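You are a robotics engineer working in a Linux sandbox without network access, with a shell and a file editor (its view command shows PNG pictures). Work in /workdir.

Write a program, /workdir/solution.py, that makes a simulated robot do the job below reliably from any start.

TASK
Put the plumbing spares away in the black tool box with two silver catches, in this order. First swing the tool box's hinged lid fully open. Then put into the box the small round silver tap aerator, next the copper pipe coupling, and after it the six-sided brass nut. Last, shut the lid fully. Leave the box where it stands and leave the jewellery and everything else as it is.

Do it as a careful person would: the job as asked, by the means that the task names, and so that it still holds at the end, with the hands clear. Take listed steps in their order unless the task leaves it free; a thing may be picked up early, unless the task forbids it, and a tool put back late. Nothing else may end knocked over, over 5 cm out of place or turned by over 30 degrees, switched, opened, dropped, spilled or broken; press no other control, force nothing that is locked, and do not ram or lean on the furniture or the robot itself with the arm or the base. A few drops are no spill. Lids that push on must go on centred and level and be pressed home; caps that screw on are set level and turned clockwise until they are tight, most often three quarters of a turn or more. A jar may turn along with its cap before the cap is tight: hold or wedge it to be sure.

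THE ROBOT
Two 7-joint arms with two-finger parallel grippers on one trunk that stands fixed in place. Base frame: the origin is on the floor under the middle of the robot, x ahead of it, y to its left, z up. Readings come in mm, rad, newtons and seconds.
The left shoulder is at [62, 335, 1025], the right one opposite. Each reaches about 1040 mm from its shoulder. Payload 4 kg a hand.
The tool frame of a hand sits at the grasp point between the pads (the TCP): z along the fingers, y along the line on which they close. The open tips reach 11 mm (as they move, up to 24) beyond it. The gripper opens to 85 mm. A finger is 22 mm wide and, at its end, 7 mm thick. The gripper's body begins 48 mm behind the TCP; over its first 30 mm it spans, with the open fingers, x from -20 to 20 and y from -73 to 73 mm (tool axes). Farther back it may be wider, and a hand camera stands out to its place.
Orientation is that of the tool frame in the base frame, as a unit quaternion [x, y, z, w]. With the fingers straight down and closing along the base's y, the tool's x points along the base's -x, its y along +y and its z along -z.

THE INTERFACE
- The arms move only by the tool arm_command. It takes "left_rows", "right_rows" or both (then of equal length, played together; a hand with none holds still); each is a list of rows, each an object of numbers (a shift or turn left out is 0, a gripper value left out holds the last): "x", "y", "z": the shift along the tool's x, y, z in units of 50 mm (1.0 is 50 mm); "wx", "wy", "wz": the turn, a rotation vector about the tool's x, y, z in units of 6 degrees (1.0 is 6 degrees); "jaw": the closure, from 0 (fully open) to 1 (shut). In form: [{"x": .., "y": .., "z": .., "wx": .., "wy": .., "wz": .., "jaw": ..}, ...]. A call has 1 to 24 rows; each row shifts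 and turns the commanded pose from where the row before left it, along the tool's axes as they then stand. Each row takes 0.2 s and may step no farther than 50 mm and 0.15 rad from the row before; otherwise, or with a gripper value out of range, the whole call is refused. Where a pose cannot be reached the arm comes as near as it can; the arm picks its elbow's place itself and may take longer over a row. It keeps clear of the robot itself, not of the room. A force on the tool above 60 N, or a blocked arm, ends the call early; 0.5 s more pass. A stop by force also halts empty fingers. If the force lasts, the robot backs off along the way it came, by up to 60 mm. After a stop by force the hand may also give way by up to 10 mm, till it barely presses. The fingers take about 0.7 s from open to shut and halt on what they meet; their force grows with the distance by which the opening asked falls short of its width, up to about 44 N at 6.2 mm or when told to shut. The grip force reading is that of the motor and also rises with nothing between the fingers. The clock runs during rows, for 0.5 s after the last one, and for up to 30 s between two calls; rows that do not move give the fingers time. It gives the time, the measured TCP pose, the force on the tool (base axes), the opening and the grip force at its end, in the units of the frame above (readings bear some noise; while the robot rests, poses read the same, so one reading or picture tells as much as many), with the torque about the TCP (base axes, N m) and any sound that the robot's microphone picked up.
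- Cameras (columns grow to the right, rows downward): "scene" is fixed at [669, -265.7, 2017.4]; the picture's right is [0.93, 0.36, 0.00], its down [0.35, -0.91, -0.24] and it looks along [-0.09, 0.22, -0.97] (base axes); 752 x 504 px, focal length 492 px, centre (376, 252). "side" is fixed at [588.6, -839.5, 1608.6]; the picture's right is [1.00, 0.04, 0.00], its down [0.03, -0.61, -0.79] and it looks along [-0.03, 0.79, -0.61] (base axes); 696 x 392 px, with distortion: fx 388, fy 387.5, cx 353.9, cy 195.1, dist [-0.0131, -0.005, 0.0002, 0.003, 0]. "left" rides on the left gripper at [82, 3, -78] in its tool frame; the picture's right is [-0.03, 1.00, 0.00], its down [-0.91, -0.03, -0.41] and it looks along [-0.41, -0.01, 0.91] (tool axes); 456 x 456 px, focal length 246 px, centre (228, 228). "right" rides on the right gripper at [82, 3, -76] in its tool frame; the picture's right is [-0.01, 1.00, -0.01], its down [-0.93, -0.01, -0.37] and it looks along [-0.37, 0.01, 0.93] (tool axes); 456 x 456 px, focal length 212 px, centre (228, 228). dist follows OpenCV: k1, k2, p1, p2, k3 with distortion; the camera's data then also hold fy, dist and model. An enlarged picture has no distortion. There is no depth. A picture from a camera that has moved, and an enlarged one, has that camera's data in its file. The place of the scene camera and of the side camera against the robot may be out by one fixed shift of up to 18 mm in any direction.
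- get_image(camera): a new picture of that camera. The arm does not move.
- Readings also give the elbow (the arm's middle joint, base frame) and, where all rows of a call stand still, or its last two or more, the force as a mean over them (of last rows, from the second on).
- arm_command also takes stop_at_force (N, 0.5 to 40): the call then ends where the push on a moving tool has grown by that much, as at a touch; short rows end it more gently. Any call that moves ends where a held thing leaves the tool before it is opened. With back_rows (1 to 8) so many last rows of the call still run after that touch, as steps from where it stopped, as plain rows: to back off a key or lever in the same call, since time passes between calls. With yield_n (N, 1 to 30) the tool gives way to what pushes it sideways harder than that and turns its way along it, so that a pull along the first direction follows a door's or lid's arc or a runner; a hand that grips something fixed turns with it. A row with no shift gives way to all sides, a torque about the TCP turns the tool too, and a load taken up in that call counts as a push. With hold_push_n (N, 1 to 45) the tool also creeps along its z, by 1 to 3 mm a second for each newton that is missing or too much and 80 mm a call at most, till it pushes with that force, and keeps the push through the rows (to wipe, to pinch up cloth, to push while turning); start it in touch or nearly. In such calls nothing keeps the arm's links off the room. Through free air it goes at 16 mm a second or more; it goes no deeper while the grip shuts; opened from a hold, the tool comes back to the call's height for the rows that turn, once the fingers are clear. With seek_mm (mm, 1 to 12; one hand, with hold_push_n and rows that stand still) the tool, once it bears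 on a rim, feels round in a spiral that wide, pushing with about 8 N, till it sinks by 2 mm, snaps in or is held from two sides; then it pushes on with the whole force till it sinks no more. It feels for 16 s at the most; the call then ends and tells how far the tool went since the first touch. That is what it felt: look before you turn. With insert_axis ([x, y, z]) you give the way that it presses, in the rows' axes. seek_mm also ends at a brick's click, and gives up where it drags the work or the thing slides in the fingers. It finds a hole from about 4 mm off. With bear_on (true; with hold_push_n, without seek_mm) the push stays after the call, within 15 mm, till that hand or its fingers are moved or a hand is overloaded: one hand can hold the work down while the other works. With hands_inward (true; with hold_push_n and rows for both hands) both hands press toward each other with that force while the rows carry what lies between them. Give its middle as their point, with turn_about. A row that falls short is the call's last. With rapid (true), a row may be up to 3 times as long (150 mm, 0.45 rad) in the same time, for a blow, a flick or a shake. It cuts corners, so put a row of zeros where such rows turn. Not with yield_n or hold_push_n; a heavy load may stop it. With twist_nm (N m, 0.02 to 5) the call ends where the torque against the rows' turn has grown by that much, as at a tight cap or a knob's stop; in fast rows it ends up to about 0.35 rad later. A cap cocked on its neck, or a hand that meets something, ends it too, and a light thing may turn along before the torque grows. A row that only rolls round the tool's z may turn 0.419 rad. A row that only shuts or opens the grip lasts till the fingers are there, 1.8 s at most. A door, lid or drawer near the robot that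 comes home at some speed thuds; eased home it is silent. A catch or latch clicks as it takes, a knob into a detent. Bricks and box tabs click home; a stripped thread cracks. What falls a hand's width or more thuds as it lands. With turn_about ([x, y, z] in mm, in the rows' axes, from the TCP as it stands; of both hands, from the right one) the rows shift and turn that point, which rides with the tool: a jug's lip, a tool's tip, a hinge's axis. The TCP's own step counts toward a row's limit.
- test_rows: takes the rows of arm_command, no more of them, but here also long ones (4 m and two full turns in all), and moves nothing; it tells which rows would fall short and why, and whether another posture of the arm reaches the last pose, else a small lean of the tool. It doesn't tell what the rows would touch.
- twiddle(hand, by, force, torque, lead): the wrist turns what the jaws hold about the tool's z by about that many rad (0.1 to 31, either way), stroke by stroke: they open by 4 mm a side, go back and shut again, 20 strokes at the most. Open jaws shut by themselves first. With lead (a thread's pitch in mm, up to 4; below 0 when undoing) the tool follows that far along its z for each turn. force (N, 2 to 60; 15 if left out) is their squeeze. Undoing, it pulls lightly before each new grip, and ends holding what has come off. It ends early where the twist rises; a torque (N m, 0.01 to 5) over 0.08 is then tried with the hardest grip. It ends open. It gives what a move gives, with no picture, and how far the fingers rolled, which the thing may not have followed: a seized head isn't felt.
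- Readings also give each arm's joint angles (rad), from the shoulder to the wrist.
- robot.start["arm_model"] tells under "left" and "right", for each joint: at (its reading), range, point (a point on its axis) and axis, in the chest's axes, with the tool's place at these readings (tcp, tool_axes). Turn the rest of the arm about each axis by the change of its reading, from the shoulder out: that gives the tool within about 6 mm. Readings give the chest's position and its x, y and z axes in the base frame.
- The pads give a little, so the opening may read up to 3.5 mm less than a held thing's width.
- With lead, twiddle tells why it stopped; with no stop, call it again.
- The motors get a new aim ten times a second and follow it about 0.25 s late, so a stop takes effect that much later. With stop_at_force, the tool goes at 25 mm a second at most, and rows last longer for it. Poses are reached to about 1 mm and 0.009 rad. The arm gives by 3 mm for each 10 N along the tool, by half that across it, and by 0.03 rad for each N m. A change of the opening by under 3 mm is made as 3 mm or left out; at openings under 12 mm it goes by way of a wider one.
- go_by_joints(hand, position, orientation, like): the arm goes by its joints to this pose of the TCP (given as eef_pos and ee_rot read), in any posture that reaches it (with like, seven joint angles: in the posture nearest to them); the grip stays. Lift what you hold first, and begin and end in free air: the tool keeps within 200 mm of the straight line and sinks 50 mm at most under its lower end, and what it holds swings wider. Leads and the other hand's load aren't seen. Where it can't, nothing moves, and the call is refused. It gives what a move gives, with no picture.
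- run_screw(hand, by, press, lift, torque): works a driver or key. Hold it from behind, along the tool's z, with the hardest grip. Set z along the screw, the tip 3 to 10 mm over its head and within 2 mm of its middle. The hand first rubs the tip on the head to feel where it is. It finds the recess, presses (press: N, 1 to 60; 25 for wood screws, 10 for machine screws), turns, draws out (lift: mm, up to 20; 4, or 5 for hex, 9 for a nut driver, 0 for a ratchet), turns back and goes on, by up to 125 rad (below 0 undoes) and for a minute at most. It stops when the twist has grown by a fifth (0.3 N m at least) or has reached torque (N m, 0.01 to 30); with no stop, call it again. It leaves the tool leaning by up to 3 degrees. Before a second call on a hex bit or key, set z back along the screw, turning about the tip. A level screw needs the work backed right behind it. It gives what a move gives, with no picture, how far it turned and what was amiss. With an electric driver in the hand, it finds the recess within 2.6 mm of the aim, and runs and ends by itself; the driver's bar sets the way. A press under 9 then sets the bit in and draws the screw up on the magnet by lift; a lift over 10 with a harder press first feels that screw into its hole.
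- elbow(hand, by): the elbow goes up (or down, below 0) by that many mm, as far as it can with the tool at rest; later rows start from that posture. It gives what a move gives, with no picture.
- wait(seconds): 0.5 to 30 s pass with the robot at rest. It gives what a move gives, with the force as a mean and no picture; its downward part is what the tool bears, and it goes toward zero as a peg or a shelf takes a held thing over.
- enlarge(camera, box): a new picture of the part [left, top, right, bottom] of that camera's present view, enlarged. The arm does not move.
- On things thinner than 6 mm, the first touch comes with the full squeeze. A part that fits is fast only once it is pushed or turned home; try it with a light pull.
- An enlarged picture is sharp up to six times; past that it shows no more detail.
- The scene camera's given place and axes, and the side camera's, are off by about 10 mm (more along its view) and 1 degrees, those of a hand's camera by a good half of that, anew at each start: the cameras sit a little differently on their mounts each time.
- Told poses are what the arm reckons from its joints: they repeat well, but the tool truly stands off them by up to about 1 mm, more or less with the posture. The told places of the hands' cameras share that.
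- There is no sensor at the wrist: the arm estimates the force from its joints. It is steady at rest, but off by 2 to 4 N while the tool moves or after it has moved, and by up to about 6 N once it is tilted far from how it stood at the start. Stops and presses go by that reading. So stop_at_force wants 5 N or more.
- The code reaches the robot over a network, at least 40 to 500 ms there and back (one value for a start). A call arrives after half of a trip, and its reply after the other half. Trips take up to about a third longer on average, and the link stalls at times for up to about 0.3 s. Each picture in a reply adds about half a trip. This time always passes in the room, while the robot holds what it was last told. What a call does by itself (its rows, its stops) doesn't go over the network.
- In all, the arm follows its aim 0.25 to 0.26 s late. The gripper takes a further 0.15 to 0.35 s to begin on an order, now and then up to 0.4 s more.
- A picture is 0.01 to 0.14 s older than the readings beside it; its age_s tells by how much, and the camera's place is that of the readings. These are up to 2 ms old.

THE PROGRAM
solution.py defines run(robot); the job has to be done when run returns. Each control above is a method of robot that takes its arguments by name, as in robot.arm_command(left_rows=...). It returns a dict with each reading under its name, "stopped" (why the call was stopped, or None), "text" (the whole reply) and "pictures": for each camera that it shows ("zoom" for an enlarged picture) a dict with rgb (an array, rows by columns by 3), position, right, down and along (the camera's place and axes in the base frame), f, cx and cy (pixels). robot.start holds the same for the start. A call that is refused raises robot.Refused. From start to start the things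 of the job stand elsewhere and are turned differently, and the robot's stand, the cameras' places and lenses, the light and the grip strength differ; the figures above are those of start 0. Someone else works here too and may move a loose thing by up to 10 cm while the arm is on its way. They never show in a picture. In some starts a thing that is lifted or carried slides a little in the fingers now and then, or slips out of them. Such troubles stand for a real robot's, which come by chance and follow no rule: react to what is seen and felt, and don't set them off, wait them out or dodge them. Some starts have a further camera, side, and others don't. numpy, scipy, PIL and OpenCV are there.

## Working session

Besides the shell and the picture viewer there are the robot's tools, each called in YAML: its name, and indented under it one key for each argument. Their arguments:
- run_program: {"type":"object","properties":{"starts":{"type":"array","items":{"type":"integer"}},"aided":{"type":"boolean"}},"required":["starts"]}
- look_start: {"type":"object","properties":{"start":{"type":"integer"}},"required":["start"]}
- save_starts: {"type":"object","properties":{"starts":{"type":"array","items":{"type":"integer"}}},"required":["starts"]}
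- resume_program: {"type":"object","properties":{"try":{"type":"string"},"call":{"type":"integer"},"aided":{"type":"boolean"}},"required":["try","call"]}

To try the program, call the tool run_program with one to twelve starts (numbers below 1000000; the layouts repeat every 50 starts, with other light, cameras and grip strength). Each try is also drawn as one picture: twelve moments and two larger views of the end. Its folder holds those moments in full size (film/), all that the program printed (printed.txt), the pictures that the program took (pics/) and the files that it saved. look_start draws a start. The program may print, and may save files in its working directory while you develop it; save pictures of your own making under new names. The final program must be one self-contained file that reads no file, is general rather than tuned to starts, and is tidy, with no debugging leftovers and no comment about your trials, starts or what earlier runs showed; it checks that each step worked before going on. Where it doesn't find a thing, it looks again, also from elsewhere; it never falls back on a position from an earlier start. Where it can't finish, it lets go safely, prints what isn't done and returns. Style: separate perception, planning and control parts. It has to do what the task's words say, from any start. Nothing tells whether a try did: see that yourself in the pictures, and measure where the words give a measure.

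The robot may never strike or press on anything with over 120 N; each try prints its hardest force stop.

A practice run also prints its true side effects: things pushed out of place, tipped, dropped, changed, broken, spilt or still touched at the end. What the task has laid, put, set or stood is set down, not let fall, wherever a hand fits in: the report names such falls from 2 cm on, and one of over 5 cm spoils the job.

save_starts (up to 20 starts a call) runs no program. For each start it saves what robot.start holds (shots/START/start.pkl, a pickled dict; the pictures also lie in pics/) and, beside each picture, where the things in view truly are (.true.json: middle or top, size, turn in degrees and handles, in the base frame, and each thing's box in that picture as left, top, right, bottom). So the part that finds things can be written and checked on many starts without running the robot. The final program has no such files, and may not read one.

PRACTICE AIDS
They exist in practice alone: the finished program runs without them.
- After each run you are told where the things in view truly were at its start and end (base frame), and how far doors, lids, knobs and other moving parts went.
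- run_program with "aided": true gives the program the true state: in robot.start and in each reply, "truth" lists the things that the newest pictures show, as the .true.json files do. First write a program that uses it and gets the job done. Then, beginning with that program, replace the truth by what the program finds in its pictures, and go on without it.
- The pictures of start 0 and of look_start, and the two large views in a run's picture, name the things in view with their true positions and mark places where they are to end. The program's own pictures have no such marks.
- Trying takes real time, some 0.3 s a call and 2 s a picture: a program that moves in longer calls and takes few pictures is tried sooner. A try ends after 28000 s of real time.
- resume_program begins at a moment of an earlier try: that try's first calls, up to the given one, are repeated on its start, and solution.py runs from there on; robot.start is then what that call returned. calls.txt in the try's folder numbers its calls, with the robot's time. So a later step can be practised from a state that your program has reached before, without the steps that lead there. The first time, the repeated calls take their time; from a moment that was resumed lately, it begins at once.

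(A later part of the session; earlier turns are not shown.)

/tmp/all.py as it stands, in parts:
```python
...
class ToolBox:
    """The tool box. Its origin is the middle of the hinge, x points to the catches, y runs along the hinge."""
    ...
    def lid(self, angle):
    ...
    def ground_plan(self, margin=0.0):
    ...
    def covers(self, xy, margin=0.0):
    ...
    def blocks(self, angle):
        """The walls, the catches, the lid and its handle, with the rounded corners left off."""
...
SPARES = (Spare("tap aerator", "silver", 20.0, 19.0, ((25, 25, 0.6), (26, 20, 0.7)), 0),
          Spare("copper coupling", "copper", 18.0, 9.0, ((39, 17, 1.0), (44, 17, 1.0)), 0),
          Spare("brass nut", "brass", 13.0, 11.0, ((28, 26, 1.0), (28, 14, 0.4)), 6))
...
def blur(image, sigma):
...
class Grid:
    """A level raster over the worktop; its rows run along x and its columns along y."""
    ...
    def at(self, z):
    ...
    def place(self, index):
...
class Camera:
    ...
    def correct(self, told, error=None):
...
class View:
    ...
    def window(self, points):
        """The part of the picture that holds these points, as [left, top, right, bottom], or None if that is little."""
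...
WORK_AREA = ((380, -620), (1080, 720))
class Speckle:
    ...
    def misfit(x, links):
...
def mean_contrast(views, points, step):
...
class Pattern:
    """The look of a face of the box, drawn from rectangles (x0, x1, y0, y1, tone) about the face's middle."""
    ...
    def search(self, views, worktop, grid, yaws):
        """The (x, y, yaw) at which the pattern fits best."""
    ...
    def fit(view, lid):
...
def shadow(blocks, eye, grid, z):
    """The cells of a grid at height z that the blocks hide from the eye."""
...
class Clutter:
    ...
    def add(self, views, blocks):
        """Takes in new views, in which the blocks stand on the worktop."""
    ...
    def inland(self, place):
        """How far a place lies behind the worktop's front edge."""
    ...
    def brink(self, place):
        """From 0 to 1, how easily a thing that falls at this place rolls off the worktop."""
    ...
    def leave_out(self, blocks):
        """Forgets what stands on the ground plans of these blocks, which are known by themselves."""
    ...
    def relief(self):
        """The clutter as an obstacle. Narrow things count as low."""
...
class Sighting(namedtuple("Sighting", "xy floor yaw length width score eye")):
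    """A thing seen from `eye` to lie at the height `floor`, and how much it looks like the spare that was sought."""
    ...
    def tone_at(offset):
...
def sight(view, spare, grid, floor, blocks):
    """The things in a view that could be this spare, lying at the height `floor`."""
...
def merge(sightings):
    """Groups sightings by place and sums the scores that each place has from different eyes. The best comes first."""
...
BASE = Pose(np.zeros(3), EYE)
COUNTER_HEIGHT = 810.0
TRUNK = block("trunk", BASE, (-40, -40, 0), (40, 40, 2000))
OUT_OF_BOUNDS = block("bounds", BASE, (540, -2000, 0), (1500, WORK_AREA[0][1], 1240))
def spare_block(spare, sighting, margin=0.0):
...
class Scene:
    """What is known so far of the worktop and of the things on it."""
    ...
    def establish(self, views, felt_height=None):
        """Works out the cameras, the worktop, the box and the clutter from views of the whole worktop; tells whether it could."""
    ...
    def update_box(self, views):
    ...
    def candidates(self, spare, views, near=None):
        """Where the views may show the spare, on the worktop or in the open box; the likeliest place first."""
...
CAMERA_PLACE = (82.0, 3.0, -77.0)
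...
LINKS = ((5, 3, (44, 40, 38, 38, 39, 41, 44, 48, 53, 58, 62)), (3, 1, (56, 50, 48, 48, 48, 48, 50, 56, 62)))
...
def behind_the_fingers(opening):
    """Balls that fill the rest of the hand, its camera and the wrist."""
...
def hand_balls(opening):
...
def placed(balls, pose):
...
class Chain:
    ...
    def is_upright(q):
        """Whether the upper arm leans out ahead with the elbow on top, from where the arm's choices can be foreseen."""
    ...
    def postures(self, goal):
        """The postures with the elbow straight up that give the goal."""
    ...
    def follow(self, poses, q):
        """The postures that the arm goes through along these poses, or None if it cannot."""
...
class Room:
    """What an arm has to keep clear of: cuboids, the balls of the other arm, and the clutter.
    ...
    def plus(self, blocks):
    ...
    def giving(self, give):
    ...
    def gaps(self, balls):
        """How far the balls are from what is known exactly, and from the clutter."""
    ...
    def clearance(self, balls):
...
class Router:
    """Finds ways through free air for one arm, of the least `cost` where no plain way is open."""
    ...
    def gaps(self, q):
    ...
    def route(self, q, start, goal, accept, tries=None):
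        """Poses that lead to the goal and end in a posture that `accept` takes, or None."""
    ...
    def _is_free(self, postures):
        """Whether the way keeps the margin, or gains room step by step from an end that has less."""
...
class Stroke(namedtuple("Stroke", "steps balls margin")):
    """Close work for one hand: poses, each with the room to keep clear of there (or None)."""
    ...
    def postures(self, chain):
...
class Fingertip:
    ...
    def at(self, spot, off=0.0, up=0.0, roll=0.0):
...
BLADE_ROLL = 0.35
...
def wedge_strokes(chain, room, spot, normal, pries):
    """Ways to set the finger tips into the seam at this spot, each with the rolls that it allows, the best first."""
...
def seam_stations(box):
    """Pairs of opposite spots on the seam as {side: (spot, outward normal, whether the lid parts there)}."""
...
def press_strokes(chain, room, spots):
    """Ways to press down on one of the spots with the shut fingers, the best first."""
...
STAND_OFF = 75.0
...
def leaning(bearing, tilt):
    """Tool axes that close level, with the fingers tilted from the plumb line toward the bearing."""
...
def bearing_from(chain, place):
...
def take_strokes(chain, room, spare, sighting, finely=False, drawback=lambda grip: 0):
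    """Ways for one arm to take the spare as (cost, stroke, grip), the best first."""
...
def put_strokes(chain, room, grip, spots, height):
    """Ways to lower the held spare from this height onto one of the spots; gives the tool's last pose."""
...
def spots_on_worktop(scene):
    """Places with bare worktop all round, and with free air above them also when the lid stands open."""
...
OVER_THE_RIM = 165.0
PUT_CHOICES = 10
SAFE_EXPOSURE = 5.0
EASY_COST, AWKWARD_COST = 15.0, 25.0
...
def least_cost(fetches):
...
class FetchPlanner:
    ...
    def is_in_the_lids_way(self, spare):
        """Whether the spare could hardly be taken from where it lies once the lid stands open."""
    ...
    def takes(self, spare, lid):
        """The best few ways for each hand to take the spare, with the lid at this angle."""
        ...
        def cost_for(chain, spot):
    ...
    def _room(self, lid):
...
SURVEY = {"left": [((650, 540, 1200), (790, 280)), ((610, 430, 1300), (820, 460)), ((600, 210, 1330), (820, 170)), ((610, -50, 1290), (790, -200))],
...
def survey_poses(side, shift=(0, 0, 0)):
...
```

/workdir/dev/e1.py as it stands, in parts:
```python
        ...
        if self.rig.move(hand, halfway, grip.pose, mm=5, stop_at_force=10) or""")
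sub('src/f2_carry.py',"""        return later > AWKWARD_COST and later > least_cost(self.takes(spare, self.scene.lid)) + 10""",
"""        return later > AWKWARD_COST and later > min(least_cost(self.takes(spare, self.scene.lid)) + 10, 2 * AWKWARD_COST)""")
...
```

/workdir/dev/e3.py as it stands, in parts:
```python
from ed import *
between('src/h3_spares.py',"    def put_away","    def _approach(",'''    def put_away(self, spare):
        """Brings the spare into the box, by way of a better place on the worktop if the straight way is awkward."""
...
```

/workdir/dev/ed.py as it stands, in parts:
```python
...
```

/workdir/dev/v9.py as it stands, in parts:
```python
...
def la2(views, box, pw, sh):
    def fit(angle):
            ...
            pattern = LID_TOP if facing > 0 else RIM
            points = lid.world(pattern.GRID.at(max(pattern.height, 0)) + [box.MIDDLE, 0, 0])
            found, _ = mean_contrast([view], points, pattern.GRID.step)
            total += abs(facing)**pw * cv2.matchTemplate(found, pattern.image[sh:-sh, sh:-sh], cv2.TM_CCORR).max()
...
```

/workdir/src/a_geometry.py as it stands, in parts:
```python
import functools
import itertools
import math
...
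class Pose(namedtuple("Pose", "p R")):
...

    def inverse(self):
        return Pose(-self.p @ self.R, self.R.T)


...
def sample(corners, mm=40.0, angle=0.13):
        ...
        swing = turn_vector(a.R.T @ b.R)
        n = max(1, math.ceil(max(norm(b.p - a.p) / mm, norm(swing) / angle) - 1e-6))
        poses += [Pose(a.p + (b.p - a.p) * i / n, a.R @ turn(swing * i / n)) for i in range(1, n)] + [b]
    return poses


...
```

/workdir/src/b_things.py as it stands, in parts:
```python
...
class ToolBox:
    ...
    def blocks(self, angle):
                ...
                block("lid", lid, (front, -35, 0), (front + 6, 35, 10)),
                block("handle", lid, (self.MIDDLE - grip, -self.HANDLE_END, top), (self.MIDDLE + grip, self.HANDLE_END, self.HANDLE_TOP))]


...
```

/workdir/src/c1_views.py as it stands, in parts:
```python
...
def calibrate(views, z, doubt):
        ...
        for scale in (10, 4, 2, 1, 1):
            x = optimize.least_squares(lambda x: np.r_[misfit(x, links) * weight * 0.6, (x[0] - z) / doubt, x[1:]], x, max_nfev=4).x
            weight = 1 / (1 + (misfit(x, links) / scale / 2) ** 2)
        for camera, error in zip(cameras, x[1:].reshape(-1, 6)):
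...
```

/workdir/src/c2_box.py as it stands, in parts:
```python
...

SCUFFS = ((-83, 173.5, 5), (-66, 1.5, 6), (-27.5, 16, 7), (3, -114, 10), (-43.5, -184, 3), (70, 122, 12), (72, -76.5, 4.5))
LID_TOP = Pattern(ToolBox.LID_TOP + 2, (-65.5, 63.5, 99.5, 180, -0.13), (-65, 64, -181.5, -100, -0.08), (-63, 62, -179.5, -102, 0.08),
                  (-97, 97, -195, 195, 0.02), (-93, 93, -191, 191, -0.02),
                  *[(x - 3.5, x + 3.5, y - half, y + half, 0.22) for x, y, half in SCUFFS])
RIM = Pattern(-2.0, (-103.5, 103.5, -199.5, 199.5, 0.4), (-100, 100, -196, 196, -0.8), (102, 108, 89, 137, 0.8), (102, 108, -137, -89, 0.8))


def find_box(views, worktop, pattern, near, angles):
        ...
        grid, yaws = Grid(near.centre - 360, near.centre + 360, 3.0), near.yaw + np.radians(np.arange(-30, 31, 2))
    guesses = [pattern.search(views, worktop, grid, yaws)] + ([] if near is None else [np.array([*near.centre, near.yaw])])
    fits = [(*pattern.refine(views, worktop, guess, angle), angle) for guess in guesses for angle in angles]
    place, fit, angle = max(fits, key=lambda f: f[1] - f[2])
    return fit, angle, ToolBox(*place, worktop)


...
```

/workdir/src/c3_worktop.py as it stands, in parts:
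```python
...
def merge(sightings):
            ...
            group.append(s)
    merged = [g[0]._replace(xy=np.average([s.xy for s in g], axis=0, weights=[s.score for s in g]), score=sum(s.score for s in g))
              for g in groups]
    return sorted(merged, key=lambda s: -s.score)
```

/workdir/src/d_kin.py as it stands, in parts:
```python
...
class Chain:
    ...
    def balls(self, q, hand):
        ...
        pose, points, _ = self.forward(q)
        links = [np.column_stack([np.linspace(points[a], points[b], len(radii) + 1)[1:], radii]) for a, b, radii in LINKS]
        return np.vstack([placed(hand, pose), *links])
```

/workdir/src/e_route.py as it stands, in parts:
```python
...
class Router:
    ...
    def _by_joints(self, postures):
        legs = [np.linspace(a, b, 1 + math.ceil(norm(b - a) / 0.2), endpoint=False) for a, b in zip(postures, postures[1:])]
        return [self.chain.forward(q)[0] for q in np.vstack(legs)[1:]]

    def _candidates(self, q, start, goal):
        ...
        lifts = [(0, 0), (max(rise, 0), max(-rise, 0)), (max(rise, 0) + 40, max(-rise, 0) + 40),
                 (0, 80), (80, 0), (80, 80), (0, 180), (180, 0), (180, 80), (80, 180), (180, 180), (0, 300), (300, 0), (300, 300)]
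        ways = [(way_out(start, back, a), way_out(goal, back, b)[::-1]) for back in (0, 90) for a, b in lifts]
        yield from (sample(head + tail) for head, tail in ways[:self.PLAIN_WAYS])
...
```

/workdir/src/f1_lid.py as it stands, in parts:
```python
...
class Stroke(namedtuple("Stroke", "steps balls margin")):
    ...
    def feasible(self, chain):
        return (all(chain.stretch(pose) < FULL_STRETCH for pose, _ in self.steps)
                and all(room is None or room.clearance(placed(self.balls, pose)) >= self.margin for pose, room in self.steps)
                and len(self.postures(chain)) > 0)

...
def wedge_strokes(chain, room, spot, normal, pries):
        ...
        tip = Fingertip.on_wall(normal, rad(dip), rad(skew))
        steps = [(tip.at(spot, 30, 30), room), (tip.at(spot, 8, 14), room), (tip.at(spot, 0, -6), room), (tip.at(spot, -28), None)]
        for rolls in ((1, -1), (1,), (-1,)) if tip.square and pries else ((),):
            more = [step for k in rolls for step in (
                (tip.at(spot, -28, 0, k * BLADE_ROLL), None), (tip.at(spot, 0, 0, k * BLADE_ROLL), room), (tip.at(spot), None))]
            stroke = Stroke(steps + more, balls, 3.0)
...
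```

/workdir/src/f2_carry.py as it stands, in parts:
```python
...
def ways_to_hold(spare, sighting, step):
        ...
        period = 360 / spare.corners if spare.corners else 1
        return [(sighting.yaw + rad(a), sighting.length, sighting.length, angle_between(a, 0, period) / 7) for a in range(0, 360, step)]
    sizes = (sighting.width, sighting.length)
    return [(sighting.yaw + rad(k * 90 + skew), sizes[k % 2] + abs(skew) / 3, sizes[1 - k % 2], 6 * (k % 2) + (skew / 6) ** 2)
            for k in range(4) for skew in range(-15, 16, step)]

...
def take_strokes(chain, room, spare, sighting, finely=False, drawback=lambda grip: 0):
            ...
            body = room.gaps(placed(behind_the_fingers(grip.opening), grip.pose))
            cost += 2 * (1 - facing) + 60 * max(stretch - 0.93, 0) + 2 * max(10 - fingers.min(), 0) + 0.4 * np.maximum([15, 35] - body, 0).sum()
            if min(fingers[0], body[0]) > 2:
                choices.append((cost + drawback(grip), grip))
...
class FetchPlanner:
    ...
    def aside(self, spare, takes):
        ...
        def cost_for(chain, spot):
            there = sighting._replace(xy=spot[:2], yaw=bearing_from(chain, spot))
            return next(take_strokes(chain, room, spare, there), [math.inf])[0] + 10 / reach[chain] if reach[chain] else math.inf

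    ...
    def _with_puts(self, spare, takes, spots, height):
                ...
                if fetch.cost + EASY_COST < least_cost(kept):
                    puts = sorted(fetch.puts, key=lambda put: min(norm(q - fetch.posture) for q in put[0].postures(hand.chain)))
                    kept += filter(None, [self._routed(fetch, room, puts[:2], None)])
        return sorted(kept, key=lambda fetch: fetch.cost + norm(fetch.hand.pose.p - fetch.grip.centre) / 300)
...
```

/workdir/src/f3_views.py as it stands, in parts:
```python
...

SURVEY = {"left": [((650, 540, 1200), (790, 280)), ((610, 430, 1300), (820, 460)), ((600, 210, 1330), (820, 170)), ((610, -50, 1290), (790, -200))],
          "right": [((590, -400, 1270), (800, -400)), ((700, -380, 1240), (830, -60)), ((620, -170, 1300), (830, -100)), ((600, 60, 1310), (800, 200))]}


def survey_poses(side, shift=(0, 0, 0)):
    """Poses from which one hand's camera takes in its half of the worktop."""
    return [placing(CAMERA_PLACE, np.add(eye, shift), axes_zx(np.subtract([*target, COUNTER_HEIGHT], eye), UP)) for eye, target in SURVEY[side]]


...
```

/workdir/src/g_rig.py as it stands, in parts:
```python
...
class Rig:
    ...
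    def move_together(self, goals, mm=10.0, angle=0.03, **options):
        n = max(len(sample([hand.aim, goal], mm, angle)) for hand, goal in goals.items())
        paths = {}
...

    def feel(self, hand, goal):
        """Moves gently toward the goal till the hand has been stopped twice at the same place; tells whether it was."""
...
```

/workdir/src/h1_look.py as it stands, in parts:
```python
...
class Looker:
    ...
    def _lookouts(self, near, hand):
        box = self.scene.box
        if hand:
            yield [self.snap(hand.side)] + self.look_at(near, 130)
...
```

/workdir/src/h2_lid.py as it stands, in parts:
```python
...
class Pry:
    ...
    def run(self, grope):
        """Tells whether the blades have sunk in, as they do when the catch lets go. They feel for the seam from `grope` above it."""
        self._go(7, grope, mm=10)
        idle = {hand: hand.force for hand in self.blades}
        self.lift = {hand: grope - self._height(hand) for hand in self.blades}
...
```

```bash
cd /workdir && rm -rf src_bak5 && cp -r src src_bak5 && cd dev && cat > reg.py <<'E'
from P import *
for d in ('043_start176','043_start215','040_start107'):
    R=rec(d); ev=[e[1] for e in R['events'] if e[0]=='box']; sc=Scene(); sc.cameras=R['cams']; V=[R['V'][i] for i in ev[0]]
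    sc.establish(V); print(round(sc.worktop,4),sc.box.centre.round(3),sc.relief.heights.sum(),[[(s.xy.round(3).tolist(),round(float(s.score),4),round(float(s.length),3),round(float(s.width),3)) for s in sc.candidates(sp,V)[:1]] for sp in SPARES])
    H={k:Hand(k,R['start']) for k in SIDES}; ch=H['right'].chain
    print([p.p.round(2).tolist() for _,p in itertools.islice(look_strokes(ch,sc.room(),np.array([700,-200,810.]),90),2)],survey_poses('left')[1].p.round(3))
    print([len(list(wedge_strokes(ch,sc.room(),*st['right']))) for st in seam_stations(sc.box)],next(press_strokes(ch,sc.room(),spots_on_worktop(sc)))[1][1])
    sc.update_box([R['V'][i] for i in ev[2]]); print(sc.lid,sc.box.centre.round(3),V[0].window(np.array([[500,0,800],[800,300,800.]])))
E
(python3 reg.py; python3 tplan.py 176 215 107) > /tmp/r0.txt 2>&1
cat > e4.py <<'E'
import re
def L(f,n,new):
    EDITS.setdefault(f,[]).append((n,new))
EDITS={}
L('b_things',32,'''        low = (self.REAR - margin, -self.END - margin, -self.HINGE_HEIGHT)
        return block("box", self.pose, low, (self.FRONT + margin, self.END + margin, 0))''')
L('b_things',50,'''                block("handle", lid, (self.MIDDLE - grip, -self.HANDLE_END, top),
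                      (self.MIDDLE + grip, self.HANDLE_END, self.HANDLE_TOP))]''')
L('c1_views',61,'''        axes = axes_zx(picture["along"], np.array(picture["right"], float))
        self.told = Pose(np.array(picture["position"], float), axes)''')
L('c1_views',88,'''        low, high = pixels.min(axis=0), pixels.max(axis=0)
        return [int(v) for v in (*low, *high)] if (high - low).min() > 40 else None''')
L('c1_views',141,'''    lines = ((i, fit[i - 1:i + 2, j]), (j, fit[i, j - 1:j + 2]))
    return np.array([k + (a - c) / (2 * (a - 2 * b + c)) for k, (a, b, c) in lines])''')
L('c1_views',145,'''    """Corrects the cameras so that all views agree on the worktop's grain.

    Returns the worktop's height, which is known as z within `doubt`, or None if the views share too little."""''')
L('c1_views',149,'''        errors = dict(zip(cameras, x[1:].reshape(-1, 6)))
        poses = {view: view.camera.correct(view.told, errors[view.camera]) for view in views}''')
L('c1_views',167,'''            x = optimize.least_squares(lambda x: np.r_[misfit(x, links) * weight * 0.6, (x[0] - z) / doubt, x[1:]],
                                       x, max_nfev=4).x''')
L('c2_box',50,'''        """The exact (x, y, yaw) near the guess, and how well the pattern, raised by a small angle, fits (0 to 1)."""''')
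L('c2_box',67,'''SCUFFS = ((-83, 173.5, 5), (-66, 1.5, 6), (-27.5, 16, 7), (3, -114, 10),
          (-43.5, -184, 3), (70, 122, 12), (72, -76.5, 4.5))''')
L('c2_box',68,'''LID_TOP = Pattern(ToolBox.LID_TOP + 2,
                  (-65.5, 63.5, 99.5, 180, -0.13), (-65, 64, -181.5, -100, -0.08), (-63, 62, -179.5, -102, 0.08),''')
L('c2_box',71,'''RIM = Pattern(-2.0,
              (-103.5, 103.5, -199.5, 199.5, 0.4), (-100, 100, -196, 196, -0.8),
              (102, 108, 89, 137, 0.8), (102, 108, -137, -89, 0.8))''')
L('c2_box',80,'''    guesses = [pattern.search(views, worktop, grid, yaws)]
    if near is not None:
        guesses.append(np.array([*near.centre, near.yaw]))''')
L('c2_box',91,'''        points = lid.world(pattern.GRID.at(max(pattern.height, 0)) + [box.MIDDLE, 0, 0])
        found, _ = mean_contrast([view], points, pattern.GRID.step)''')
L('c3_worktop',54,'''                new.agreement = np.maximum(new.agreement, agreement)
                old.agreement = np.maximum(old.agreement, agreement)''')
L('c3_worktop',76,'''        cover = cv2.blur(sure.astype(np.float32), (31, 31))[..., None] + 1e-6
        off = tint - cv2.blur(tint * sure[..., None], (31, 31)) / cover''')
L('c3_worktop',86,'''            toward_eye = np.array([[k, 0, j * (1 - k)], [0, k, i * (1 - k)]])
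            passed = cv2.warpAffine(bare.astype(np.float32), toward_eye, bare.shape[::-1])''')
L('c3_worktop',144,'''        aligned = self.is_round or angle_between(self.yaw, other.yaw, math.pi) < rad(12)
        return aligned and norm(self.xy - other.xy) < 10''')
L('c3_worktop',179,'''    drops = [tone_at(spoke * (diameter / 2 - 1.5)) - tone_at(spoke * (diameter / 2 + 2.5)) for spoke in spokes]
    edge = np.tanh(np.array(drops) / 0.3).mean(axis=0)''')
L('c3_worktop',194,'''            score = (fit[tuple(cell)] - 0.5) / 0.45
            found.append(Sighting(grid.place(cell), floor, 0.0, diameter, diameter, score, view.pose.p))''')
L('c3_worktop',230,'''    length = np.ptp(aligned.real) + step / 2 - abs(flank.real)
    width = np.ptp(aligned.imag) + step / 2 - abs(flank.imag) / 2''')
L('c3_worktop',246,'''    merged = [g[0]._replace(xy=np.average([s.xy for s in g], axis=0, weights=[s.score for s in g]),
                            score=sum(s.score for s in g))''')
L('c4_scene',29,'''        worktop = block("worktop", BASE, (WORK_AREA[0][0], -2000, 0), (1500, 2000, top))
        return Room([worktop, TRUNK, OUT_OF_BOUNDS, *known], self.relief)''')
L('c4_scene',35,'''        """Works out the cameras, the worktop, the box and the clutter from a survey; tells whether it could."""''')
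L('c4_scene',56,'''        spares = [spare_block(*item, margin=10) for item in self.spares.items()]
        self.clutter.leave_out([self.box.ground_plan(8), *spares])''')
L('c4_scene',69,'''        blocks, found = self.box.blocks(self.lid), []''')
L('c4_scene',70,'''        for s in merge([s for view in views for s in sight(view, spare, grid, self.worktop, blocks)]):''')
L('d_kin',38,'''    wrist = ((-155, 42), (-180, 41), (-205, 38), (-230, 38), (-255, 40), (-280, 44), (-310, 47))
    balls += [(0, 0, z, radius) for z, radius in wrist]''')
L('d_kin',111,'''        elbow = math.atan2(self.fore * math.sin(q[3]), self.upper + self.fore * bend)
        q[1] = math.atan2(norm(span[:2]), span[2]) - elbow''')
L('d_kin',117,'''            q[4] = math.atan2(s * W[1, 2], s * W[0, 2])
            q[5] = s * math.acos(np.clip(W[2, 2], -1, 1))
            q[6] = math.atan2(s * W[2, 1], -s * W[2, 0])''')
L('d_kin',151,'''        links = [np.column_stack([np.linspace(points[a], points[b], len(radii) + 1)[1:], radii])
                 for a, b, radii in LINKS]''')
L('e_route',38,'''        rough = 1000.0 if self.clutter is None else (self.clutter.distance(balls[:, :3]) - balls[:, 3]).min()
        return np.array([exact, rough])''')
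L('e_route',65,'''            sound = postures and self.chain.is_upright(postures[-1]) and self._is_free([q] + postures)
            if sound and accept(postures[-1]):''')
L('e_route',80,'''        legs = [np.linspace(a, b, 1 + math.ceil(norm(b - a) / 0.2), endpoint=False)
                for a, b in zip(postures, postures[1:])]''')
L('e_route',86,'''                 (0, 80), (80, 0), (80, 80), (0, 180), (180, 0), (180, 80), (80, 180), (180, 180),
                 (0, 300), (300, 0), (300, 300)]''')
L('e_route',109,'''    """The risk if the load slips on this way: more the longer and higher it is, and most beyond the worktop's edge."""''')
L('e_route',111,'''    overboard = sum(scene.clutter.inland(place) < 0 and not scene.box.covers(place[:2]) for place in places)
    return sum(((place[2] - scene.worktop) / 400) ** 2 for place in places) + 2 * overboard''')
L('f1_lid',24,'''                and all(room is None or room.clearance(placed(self.balls, pose)) >= self.margin
                        for pose, room in self.steps)''')
L('f1_lid',57,'''        steps = [(tip.at(spot, 30, 30), room), (tip.at(spot, 8, 14), room), (tip.at(spot, 0, -6), room),
                 (tip.at(spot, -28), None)]''')
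L('f1_lid',59,'''            more = [step for k in rolls for step in ((tip.at(spot, -28, 0, k * BLADE_ROLL), None),''')
L('f1_lid',60,'''                                                     (tip.at(spot, 0, 0, k * BLADE_ROLL), room), (tip.at(spot), None))]''')
L('f1_lid',128,'''        steps = [(tip.at(spot, 45), room), (tip.at(spot), room), (tip.at(spot, -25), None)]
        stroke = Stroke(steps, behind_the_fingers(0), 8.0)''')
L('f2_carry',11,'''    """A hand around a spare, whose centre lies `lift` above what it rests on. The hand leaves along `out`."""''')
L('f2_carry',32,'''    x, y, z = heading(bearing, -tilt), heading(bearing - math.pi / 2), heading(bearing, math.pi / 2 - tilt)
    return np.column_stack([x, y, z])''')
L('f2_carry',40,'''    """Bearings of the hand that suit the spare, each with the gripped width, the length along the pads and a cost."""''')
L('f2_carry',43,'''        return [(sighting.yaw + rad(a), sighting.length, sighting.length, angle_between(a, 0, period) / 7)
                for a in range(0, 360, step)]''')
L('f2_carry',45,'''    return [(sighting.yaw + rad(k * 90 + skew), sizes[k % 2] + abs(skew) / 3, sizes[1 - k % 2],
             6 * (k % 2) + (skew / 6) ** 2)''')
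L('f2_carry',74,'''        facing = grip.pose.R[:, 1] @ heading(bearing_from(chain, grip.centre) - math.pi / 2)
        stretch = chain.stretch(grip.pose)''')
L('f2_carry',78,'''            cost += 2 * (1 - facing) + 60 * max(stretch - 0.93, 0)
            cost += 2 * max(10 - fingers.min(), 0) + 0.4 * np.maximum([15, 35] - body, 0).sum()''')
L('f2_carry',151,'''        if later <= AWKWARD_COST:
            return False
        return later > 2 * AWKWARD_COST or later > least_cost(self.takes(spare, self.scene.lid)) + 10''')
L('f2_carry',155,'''        sighting, room, found = self.scene.spares[spare], self._room(lid), []''')
L('f2_carry',159,'''                    strokes = take_strokes(hand.chain, room, spare, sighting, finely, self._drawback)''')
L('f2_carry',171,'''        reach = {chain: sum(any(put_strokes(chain, room, grip, [spot], OVER_THE_RIM)) for spot in targets)
                 for chain in (hand.chain for hand in self.hands)}''')
L('f2_carry',175,'''            return next(take_strokes(chain, room, spare, there), [math.inf])[0] + 10 / reach[chain]''')
L('f2_carry',178,'''            onward = min((cost_for(chain, spot) for chain in reach if reach[chain]), default=math.inf)
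            return onward + norm(spot[:2] - sighting.xy) / 80 + 6 * self.scene.clutter.brink(spot)''')
L('f2_carry',184,'''        """What speaks against a grip: that one like it has failed, or that it draws the spare toward the edge."""''')
L('f2_carry',186,'''        outward = max(brink(grip.centre + grip.out * STAND_OFF) - brink(grip.centre), 0)
        return 8 * (sum(map(grip.is_like, self.failed)) + outward)''')
L('f2_carry',199,'''            strokes = () if chain in unable else put_strokes(chain, room, fetch.grip, spots, height)
            puts = list(itertools.islice(strokes, PUT_CHOICES))''')
L('f2_carry',201,'''                fetch = fetch._replace(cost=fetch.cost + 8 / len(puts), puts=puts)
                whole += [fetch._replace(posture=q) for q in fetch.stroke.postures(chain)]''')
L('f2_carry',208,'''                    puts = sorted(fetch.puts,
                                  key=lambda put: min(norm(q - fetch.posture) for q in put[0].postures(hand.chain)))''')
L('f2_carry',213,'''        """The fetch with the safest of these puts first and the risk of its way in the cost; None if it has no way."""''')
L('f2_carry',215,'''        balls = np.vstack([hand_balls(fetch.grip.width), load])
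        router = Router(chain, balls, room.giving(0), functools.partial(exposure, self.scene, load))''')
L('f2_carry',218,'''            suits = functools.partial(stroke.works_from, chain)
            way = least > SAFE_EXPOSURE and router.route(fetch.posture, fetch.stroke.start, stroke.start, suits, tries)''')
L('f3_views',5,'''SURVEY = {"left": [((650, 540, 1200), (790, 280)), ((610, 430, 1300), (820, 460)),
                   ((600, 210, 1330), (820, 170)), ((610, -50, 1290), (790, -200))],''')
L('f3_views',6,'''          "right": [((590, -400, 1270), (800, -400)), ((700, -380, 1240), (830, -60)),
                    ((620, -170, 1300), (830, -100)), ((600, 60, 1310), (800, 200))]}''')
L('f3_views',11,'''    return [placing(CAMERA_PLACE, np.add(eye, shift), axes_zx(np.subtract([*target, COUNTER_HEIGHT], eye), UP))
            for eye, target in SURVEY[side]]''')
L('f3_views',15,'''    """Poses that show the ground within `reach` of the target, from no place to avoid; the best view first."""''')
L('f3_views',23,'''            hidden = shadow(screens, eye, patch, target[2]).mean()
            cost = 300 * hidden + abs(twist) / 5 + abs(tilt - 15) / 2 + distance / 10''')
L('f3_views',24,'''            for lean in (12, 30):
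                choices.append((cost + lean / 2, placing(CAMERA_PLACE, eye, leaning(bearing, rad(tilt + lean)))))''')
L('g_rig',71,'''                steps = range(first, min(count, first + ROWS_PER_CALL))''')
L('g_rig',72,'''                rows[f"{hand.side}_rows"] = [self._row(hand, poses[min(i, len(poses) - 1)]) for i in steps]''')
L('h1_look',49,'''        tight = np.minimum(gaps[:-1], gaps[1:]) < 5
        for is_tight, leg in itertools.groupby(zip(path, tight), key=lambda step: step[1]):''')
L('h1_look',94,'''        """Tells whether the spare is near this place, as the hand's camera or a search just before shows it."""''')
L('h1_look',95,'''        candidates = self.scene.candidates(spare, [self.snap(hand.side)], xy)
        seen = [s for s in candidates if s.score > 0.55 or norm(s.xy - xy) < 10]''')
L('h1_look',108,'''
        def distance(hand):
            return norm(hand.chain.shoulder - target) + norm(hand.pose.p - target) / 4

        for _ in range(2):''')
L('h1_look',109,'''            for hand in sorted(self.rig.hands.values(), key=distance):''')
L('h1_look',110,'''                strokes = look_strokes(hand.chain, self.scene.room(), target, reach, [view.pose.p for view in views])
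                poses = list(itertools.islice(strokes, 4))''')
L('h1_look',121,'''        box = self.scene.box
        views = self._from_above([box.centre], 380) + self.look_at(box.centre, 200, box.HINGE_HEIGHT + box.HANDLE_TOP)''')
L('h1_look',151,'''        patches = [Grid(xy - reach, xy + reach + 1, reach).at(self.scene.worktop) for xy in places]
        windows = [whole.window(patch.reshape(-1, 3)) for patch in patches]''')
L('h2_lid',26,'''        """Tells whether the blades have sunk in, as they do when the catch lets go.

        They feel for the seam from `grope` above it."""''')
L('h2_lid',117,'''            room = room.plus(box.blocks(0))
            choices = {h: list(itertools.islice(wedge_strokes(h.chain, room, *station[h.side]), 4)) for h in self.hands}''')
L('h2_lid',118,'''            can_twist = any(blade.rolls for strokes in choices.values() for _, blade in strokes[:1])
            blades = can_twist and self._take_places(choices, 0)''')
L('h2_lid',128,'''        swings = (self._swing_between_hands, self._swing_by_handle)
        if not any(swing(room, angles) for room in self._rooms() for swing in swings):''')
L('h2_lid',179,'''        hands = sorted(self.hands, key=lambda h: norm(h.chain.shoulder - front))
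        for room, hand in itertools.product(self._rooms(), hands):''')
L('h3_spares',16,'''                in_the_way = spare in self.scene.spares and self.planner.is_in_the_lids_way(spare)
                fetch = in_the_way and self._approach_to_set_aside(spare)''')
L('h3_spares',77,'''        """Goes in from the stand-off, grips and comes back; tells whether it holds something of the right width."""''')
for f,E in EDITS.items():
    lines=open(f'/workdir/src_bak5/{f}.py').read().split('\n')
    for n,new in E:
        if len(lines[n-1])<=120: print(f,n,lines[n-1])
        lines[n-1]=new
    open(f'/workdir/src/{f}.py','w').write('\n'.join(lines))
from ed import *
sub('src/a_geometry.py','''    def inverse(self):
        return Pose(-self.p @ self.R, self.R.T)
''','''    def steps_to(self, goal, count):
        """So many evenly spaced poses, of which the last is the goal."""
        shift, swing = goal.p - self.p, turn_vector(self.R.T @ goal.R)
        return [Pose(self.p + shift * i / count, self.R @ turn(swing * i / count)) for i in range(1, count)] + [goal]
''')
between('src/a_geometry.py',"        n = max(1, math.ceil(max(norm(b.p","    return poses","        poses += a.steps_to(b, math.ceil(max(norm(b.p - a.p) / mm, norm(swing) / angle) - 1e-6))\n")
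between('src/g_rig.py',"        n = max(len(sample(","    def feel",'''        count = max(len(sample([hand.aim, goal], mm, angle)) for hand, goal in goals.items())
        return self.play({hand: hand.aim.steps_to(goal, count) for hand, goal in goals.items()}, **options)

''')
sub('src/a_geometry.py','import functools\n','''"""Puts the tap aerator, the copper coupling and the brass nut away in the black tool box.

Perception measures the cameras, the worktop, the box, the clutter and the spares from pictures.
Planning turns that into poses and ways that the arms can follow. Control plays them and checks each step.
Lengths are in mm and forces in N; places are in the base frame.
"""

import functools
''')
E
python3 e4.py; awk 'length>120 {print FILENAME":"FNR": "$0}' ../src/*.py; (python3 reg.py; python3 tplan.py 176 215 107) > /tmp/r1.txt 2>&1; diff /tmp/r0.txt /tmp/r1.txt; cut -c1-200 /tmp/r1.txt | tail -7
```

```text
c4_scene 69         found = []
f1_lid 59             more = [step for k in rolls for step in (
f2_carry 155         found = []
g_rig 71                 rows[f"{hand.side}_rows"] = [
h1_look 108         for _ in range(2):
14,15c14,15
< 215 | t:r9@620,-340 t:l22 e38 h490 c:r^9@620,-340 c:l^26 e16 h434 b:r4@620,-300 b:l^14 e23 h508 51s
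< 107 | t:l8 e20 h503 c:l24 e24 h463 b:l12 e23 h417 13s
---
> 215 | t:r9@620,-340 t:l22 e38 h490 c:r^9@620,-340 c:l^26 e16 h434 b:r4@620,-300 b:l^14 e23 h508 52s
> 107 | t:l8 e20 h503 c:l24 e24 h463 b:l12 e23 h417 14s
811.6921 [621.07 359.4 ] 1.0161392e+07 [[([588.5, 65.089], 7.0339, 25.0, 25.0)], [([698.608, 158.803], 5.2337, 38.388, 16.127)], [([773.066, -58.973], 6.3259, 27.527, 26.316)]]
[[589.77, -219.33, 979.45], [594.88, -161.63, 979.45]] [ 565.37  426.65 1196.76]
[21, 19, 0, 0, 0, 0] [ 540.   -340.    811.69]
1.8325957145940461 [621.09 361.28] [262, 189, 500, 238]
176 b:l23@820,260 | t:l6 e12 h378 c:r8 b:l3 29s
215 | t:r9@620,-340 t:l22 e38 h490 c:r^9@620,-340 c:l^26 e16 h434 b:r4@620,-300 b:l^14 e23 h508 52s
107 | t:l8 e20 h503 c:l24 e24 h463 b:l12 e23 h417 14s
```

```bash
cd /workdir && cat src/*.py > solution.py && python3 -c "import solution" && wc -l solution.py && grep -n -i -E "truth|debug|open\(|pickle" solution.py
```

```text
2163 solution.py
1914:    def open(self):
```

run_program:
  starts: [226,265,257,254,261,268]

```text
start 226: the program ran to its end; ended at 478 s after 178 calls; force stops 0; side effects: none; picture: runs/044_start226/film.png
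truly, at the start (base frame, mm): tool box lid middle [603.0, 154.0, 985.0], turned to -0.0 degrees (shut 0.0, open 105.0); scaled tap aerator middle [475.0, -314.0, 829.0], turned 135.0 degrees; copper coupling middle [617.0, -173.0, 828.0], turned -8.0 degrees; brass union nut middle [829.0, 49.0, 825.0], turned 147.0 degrees
truly, at the end (base frame, mm): tool box lid middle [610.0, 153.0, 986.0], turned to -0.0 degrees (shut 0.0, open 105.0); scaled tap aerator middle [627.0, 98.0, 833.0], turned -148.0 degrees; copper coupling middle [607.0, 154.0, 832.0], turned 13.0 degrees; brass union nut middle [590.0, 211.0, 829.0], turned 122.0 degrees
truly, parts that move: tool box lid turns from 0 (shut) to 105 (open) degrees: -0 at the start, -0 to 105 on the way, -0 at the end; weekly pill box Friday lid turns from 0 (shut) to 110 (open) degrees: 15.6 at the start, 15.6 to 15.6 on the way, 15.6 at the end; weekly pill box Thursday lid turns from 0 (shut) to 110 (open) degrees: -0 at the start, -0 to -0 on the way, -0 at the end; weekly pill box Wednesday lid turns from 0 (shut) to 110 (open) degrees: -0 at the start, -0 to -0 on the way, -0 at the end; weekly pill box Saturday lid turns from 0 (shut) to 110 (open) degrees: -0 at the start, -0 to -0 on the way, -0 at the end; weekly pill box Monday lid turns from 0 (shut) to 110 (open) degrees: 18.3 at the start, 14.2 to 18.3 on the way, 14.2 at the end; weekly pill box Tuesday lid turns from 0 (shut) to 110 (open) degrees: -0 at the start, -0 to -0 on the way, -0 at the end; weekly pill box Sunday lid turns from 0 (shut) to 110 (open) degrees: -0 at the start, -0 to -0 on the way, -0 at the end
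The spares are in the tool box and its lid is shut.

start 265: the program ran to its end; ended at 732 s after 253 calls; force stops 0; side effects: none; picture: runs/044_start265/film.png
truly, at the start (base frame, mm): tool box lid middle [714.0, 102.0, 982.0], turned to -0.0 degrees (shut 0.0, open 105.0); scaled tap aerator middle [760.0, -156.0, 826.0], turned -131.0 degrees; copper coupling middle [632.0, -224.0, 825.0], turned 82.0 degrees; brass union nut middle [812.0, -260.0, 822.0], turned -129.0 degrees
truly, at the end (base frame, mm): tool box lid middle [720.0, 98.0, 983.0], turned to -0.0 degrees (shut 0.0, open 105.0); scaled tap aerator middle [743.0, 117.0, 830.0], turned -176.0 degrees; copper coupling middle [747.0, 48.0, 829.0], turned 128.0 degrees; brass union nut middle [683.0, 155.0, 826.0], turned 148.0 degrees
truly, parts that move: tool box lid turns from 0 (shut) to 105 (open) degrees: -0 at the start, -0 to 105 on the way, -0 at the end; wax warmer dial turns from 0 (shut) to 100 (open) degrees: 0 at the start, 0 to 0 on the way, 0 at the end; ultrasonic cleaner start button slides from 0 (shut) to 2 (open) mm: -0 at the start, -0 to -0 on the way, -0 at the end; weekly pill box Monday lid turns from 0 (shut) to 110 (open) degrees: -0 at the start, -0 to -0 on the way, -0 at the end; weekly pill box Tuesday lid turns from 0 (shut) to 110 (open) degrees: -0 at the start, -0 to -0 on the way, -0 at the end; weekly pill box Wednesday lid turns from 0 (shut) to 110 (open) degrees: -0 at the start, -0 to -0 on the way, -0 at the end; weekly pill box Thursday lid turns from 0 (shut) to 110 (open) degrees: -0 at the start, -0 to -0 on the way, -0 at the end; weekly pill box Thursday lid turns from 0 (shut) to 110 (open) degrees: 19.8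 at the start, 19.8 to 19.8 on the way, 19.8 at the end
The spares are in the tool box and its lid is shut.

start 257: the program ran to its end; ended at 450 s after 164 calls; force stops 0; side effects: none; picture: runs/044_start257/film.png
truly, at the start (base frame, mm): tool box lid middle [621.0, 361.0, 984.0], turned to -0.0 degrees (shut 0.0, open 105.0); scaled tap aerator middle [589.0, 66.0, 827.0], turned -79.0 degrees; copper coupling middle [698.0, 160.0, 826.0], turned -26.0 degrees; brass union nut middle [773.0, -58.0, 823.0], turned 12.0 degrees; weekly pill box Monday lid middle [631.0, -373.0, 839.0], turned to -0.0 degrees (shut 0.0, open 110.0); weekly pill box Tuesday lid middle [628.0, -399.0, 839.0], turned to -0.0 degrees (shut 0.0, open 110.0); weekly pill box Wednesday lid middle [625.0, -425.0, 839.0], turned to -0.0 degrees (shut 0.0, open 110.0); weekly pill box Thursday lid middle [623.0, -451.0, 845.0], turned to 18.9 degrees (shut 0.0, open 110.0); weekly pill box Sunday lid middle [670.0, -315.0, 846.0], turned to 19.9 degrees (shut 0.0, open 110.0); weekly pill box Saturday lid middle [663.0, -290.0, 839.0], turned to -0.0 degrees (shut 0.0, open 110.0); weekly pill box Friday lid middle [657.0, -265.0, 839.0], turned to -0.0 degrees (shut 0.0, open 110.0); weekly pill box Thursday lid middle [651.0, -240.0, 839.0], turned to -0.0 degrees (shut 0.0, open 110.0); weekly pill box Wednesday lid middle [647.0, -214.0, 844.0], turned to 15.4 degrees (shut 0.0, open 110.0); weekly pill box Friday lid middle [618.0, -476.0, 839.0], turned to -0.0 degrees (shut 0.0, open 110.0); weekly pill box middle [623.0, -451.0, 827.0], turned -97.0 degrees; weekly pill box Saturday lid middle [617.0, -502.0, 846.0], turned to 20.6 degrees (shut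 0.0, open 110.0)
truly, at the end (base frame, mm): tool box lid middle [622.0, 367.0, 984.0], turned to -0.0 degrees (shut 0.0, open 105.0); scaled tap aerator middle [622.0, 367.0, 831.0], turned -40.0 degrees; brass union nut middle [560.0, 365.0, 827.0], turned 53.0 degrees
truly, parts that move: tool box lid turns from 0 (shut) to 105 (open) degrees: -0 at the start, -0 to 105 on the way, -0 at the end; weekly pill box Monday lid turns from 0 (shut) to 110 (open) degrees: -0 at the start, -0 to -0 on the way, -0 at the end; weekly pill box Tuesday lid turns from 0 (shut) to 110 (open) degrees: -0 at the start, -0 to -0 on the way, -0 at the end; weekly pill box Wednesday lid turns from 0 (shut) to 110 (open) degrees: -0 at the start, -0 to -0 on the way, -0 at the end; weekly pill box Thursday lid turns from 0 (shut) to 110 (open) degrees: 18.9 at the start, 18.9 to 18.9 on the way, 18.9 at the end; weekly pill box Sunday lid turns from 0 (shut) to 110 (open) degrees: 19.9 at the start, 19.9 to 19.9 on the way, 19.9 at the end; weekly pill box Saturday lid turns from 0 (shut) to 110 (open) degrees: -0 at the start, -0 to -0 on the way, -0 at the end; weekly pill box Friday lid turns from 0 (shut) to 110 (open) degrees: -0 at the start, -0 to -0 on the way, -0 at the end
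The spares are in the tool box and its lid is shut.

start 254: the program ran to its end; ended at 400 s after 154 calls; force stops 0; side effects: none; picture: runs/044_start254/film.png
truly, at the start (base frame, mm): tool box lid middle [695.0, 172.0, 979.0], turned to -0.0 degrees (shut 0.0, open 105.0); scaled tap aerator middle [744.0, -352.0, 822.0], turned 5.0 degrees; copper coupling middle [756.0, -22.0, 822.0], turned -39.0 degrees; brass union nut middle [543.0, -115.0, 819.0], turned -101.0 degrees
truly, at the end (base frame, mm): tool box lid middle [697.0, 174.0, 979.0], turned to -0.0 degrees (shut 0.0, open 105.0); scaled tap aerator middle [633.0, 171.0, 826.0], turned 34.0 degrees; copper coupling middle [725.0, 178.0, 826.0], turned -12.0 degrees; brass union nut middle [577.0, 168.0, 823.0], turned -47.0 degrees
truly, parts that move: tool box lid turns from 0 (shut) to 105 (open) degrees: -0 at the start, -0 to 105 on the way, -0 at the end; weekly pill box Monday lid turns from 0 (shut) to 110 (open) degrees: -0 at the start, -0 to -0 on the way, -0 at the end; weekly pill box Tuesday lid turns from 0 (shut) to 110 (open) degrees: -0 at the start, -0 to -0 on the way, -0 at the end; wax warmer dial turns from 0 (shut) to 100 (open) degrees: 0 at the start, 0 to 0 on the way, 0 at the end; UV steriliser door turns from 0 (shut) to 105 (open) degrees: 0 at the start, 0 to 0 on the way, 0 at the end; weekly pill box Tuesday lid turns from 0 (shut) to 110 (open) degrees: -0 at the start, -0 to -0 on the way, -0 at the end; weekly pill box Saturday lid turns from 0 (shut) to 110 (open) degrees: -0 at the start, -0 to -0 on the way, -0 at the end; weekly pill box Friday lid turns from 0 (shut) to 110 (open) degrees: -0 at the start, -0 to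 -0 on the way, -0 at the end
The spares are in the tool box and its lid is shut.

start 261: the program ran to its end; ended at 388 s after 146 calls; force stops 0; side effects: none; picture: runs/044_start261/film.png
truly, at the start (base frame, mm): tool box lid middle [598.0, 144.0, 987.0], turned to -0.0 degrees (shut 0.0, open 105.0); scaled tap aerator middle [621.0, -196.0, 830.0], turned 76.0 degrees; copper coupling middle [526.0, -283.0, 829.0], turned 118.0 degrees; brass union nut middle [667.0, -108.0, 826.0], turned 16.0 degrees
truly, at the end (base frame, mm): tool box lid middle [605.0, 145.0, 987.0], turned to -0.0 degrees (shut 0.0, open 105.0); scaled tap aerator middle [609.0, 27.0, 834.0], turned 155.0 degrees; copper coupling middle [603.0, 145.0, 833.0], turned -123.0 degrees; brass union nut middle [661.0, 88.0, 830.0], turned 7.0 degrees
truly, parts that move: tool box lid turns from 0 (shut) to 105 (open) degrees: -0 at the start, -0 to 105 on the way, -0 at the end; weekly pill box Wednesday lid turns from 0 (shut) to 110 (open) degrees: 16.1 at the start, -0 to 16.1 on the way, -0 at the end; weekly pill box Tuesday lid turns from 0 (shut) to 110 (open) degrees: 17.1 at the start, 16.1 to 17.1 on the way, 16.1 at the end; weekly pill box Thursday lid turns from 0 (shut) to 110 (open) degrees: -0 at the start, -0 to -0 on the way, -0 at the end; weekly pill box Friday lid turns from 0 (shut) to 110 (open) degrees: -0 at the start, -0 to -0 on the way, -0 at the end; weekly pill box Monday lid turns from 0 (shut) to 110 (open) degrees: -0 at the start, -0 to -0 on the way, -0 at the end; weekly pill box Saturday lid turns from 0 (shut) to 110 (open) degrees: -0 at the start, -0 to -0 on the way, -0 at the end; weekly pill box Sunday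 lid turns from 0 (shut) to 110 (open) degrees: -0 at the start, -0 to -0 on the way, -0 at the end
The spares are in the tool box and its lid is shut.

start 268: the program ran to its end; ended at 359 s after 145 calls; force stops 0; side effects: none; picture: runs/044_start268/film.png
truly, at the start (base frame, mm): tool box lid middle [636.0, 76.0, 968.0], turned to -0.0 degrees (shut 0.0, open 105.0); scaled tap aerator middle [603.0, -207.0, 811.0], turned -19.0 degrees; copper coupling middle [467.0, -285.0, 811.0], turned 15.0 degrees; brass union nut middle [756.0, -310.0, 808.0], turned -138.0 degrees
truly, at the end (base frame, mm): tool box lid middle [636.0, 78.0, 968.0], turned to -0.0 degrees (shut 0.0, open 105.0); scaled tap aerator middle [618.0, -12.0, 815.0], turned 115.0 degrees; copper coupling middle [634.0, 82.0, 815.0], turned 35.0 degrees; brass union nut middle [649.0, 164.0, 812.0], turned -29.0 degrees
truly, parts that move: tool box lid turns from 0 (shut) to 105 (open) degrees: -0 at the start, -0 to 105 on the way, -0 at the end; weekly pill box Monday lid turns from 0 (shut) to 110 (open) degrees: 18.1 at the start, -0 to 18.1 on the way, 18.1 at the end; weekly pill box Tuesday lid turns from 0 (shut) to 110 (open) degrees: -0 at the start, -0 to -0 on the way, -0 at the end; weekly pill box Wednesday lid turns from 0 (shut) to 110 (open) degrees: -0 at the start, -0 to 20.4 on the way, -0 at the end; weekly pill box Thursday lid turns from 0 (shut) to 110 (open) degrees: -0 at the start, -0 to -0 on the way, -0 at the end; weekly pill box Sunday lid turns from 0 (shut) to 110 (open) degrees: -0 at the start, -0 to -0 on the way, -0 at the end; weekly pill box Saturday lid turns from 0 (shut) to 110 (open) degrees: -0 at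 the start, -0 to -0 on the way, -0 at the end; weekly pill box Friday lid turns from 0 (shut) to 110 (open) degrees: -0 at the start, -0 to -0 on the way, -0 at the end
The spares are in the tool box and its lid is shut.
```

```bash
cd /workdir && ls runs/044_start257/pics/*.png | tail -10 | tr '\n' ' '; cat > dev/last.py <<'E'
"""the last enlarged picture with the lid open and the one with it shut, for each run given"""
import sys,glob,cv2,numpy as np
cols=[]
for d in sys.argv[1:]:
    z=sorted(glob.glob(d+'/pics/*_zoom.png'))[-2:]
    ims=[cv2.resize(np.clip((cv2.imread(f)/255.)**.65*255,0,255).astype(np.uint8),(390,262) if len(sys.argv)>3 else (752,504),interpolation=cv2.INTER_AREA) for f in z]
    cv2.putText(ims[0],d.split('start')[-1],(5,22),0,.8,(0,255,255),2)
    cols.append(np.hstack(ims))
if len(cols)>2:
    if len(cols)%2: cols.append(cols[0]*0)
    cols=[np.hstack(cols[i:i+2]) for i in range(0,len(cols),2)]
cv2.imwrite('/workdir/dev/o.png',np.vstack(cols))
E
python3 dev/last.py runs/044_start257
```

```text
runs/044_start257/pics/151_left.png runs/044_start257/pics/163_left.png runs/044_start257/pics/167_scene.png runs/044_start257/pics/168_zoom.png runs/044_start257/pics/172_left.png runs/044_start257/pics/174_left.png runs/044_start257/pics/187_scene.png runs/044_start257/pics/188_zoom.png runs/044_start257/pics/191_left.png runs/044_start257/pics/193_left.png 
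```

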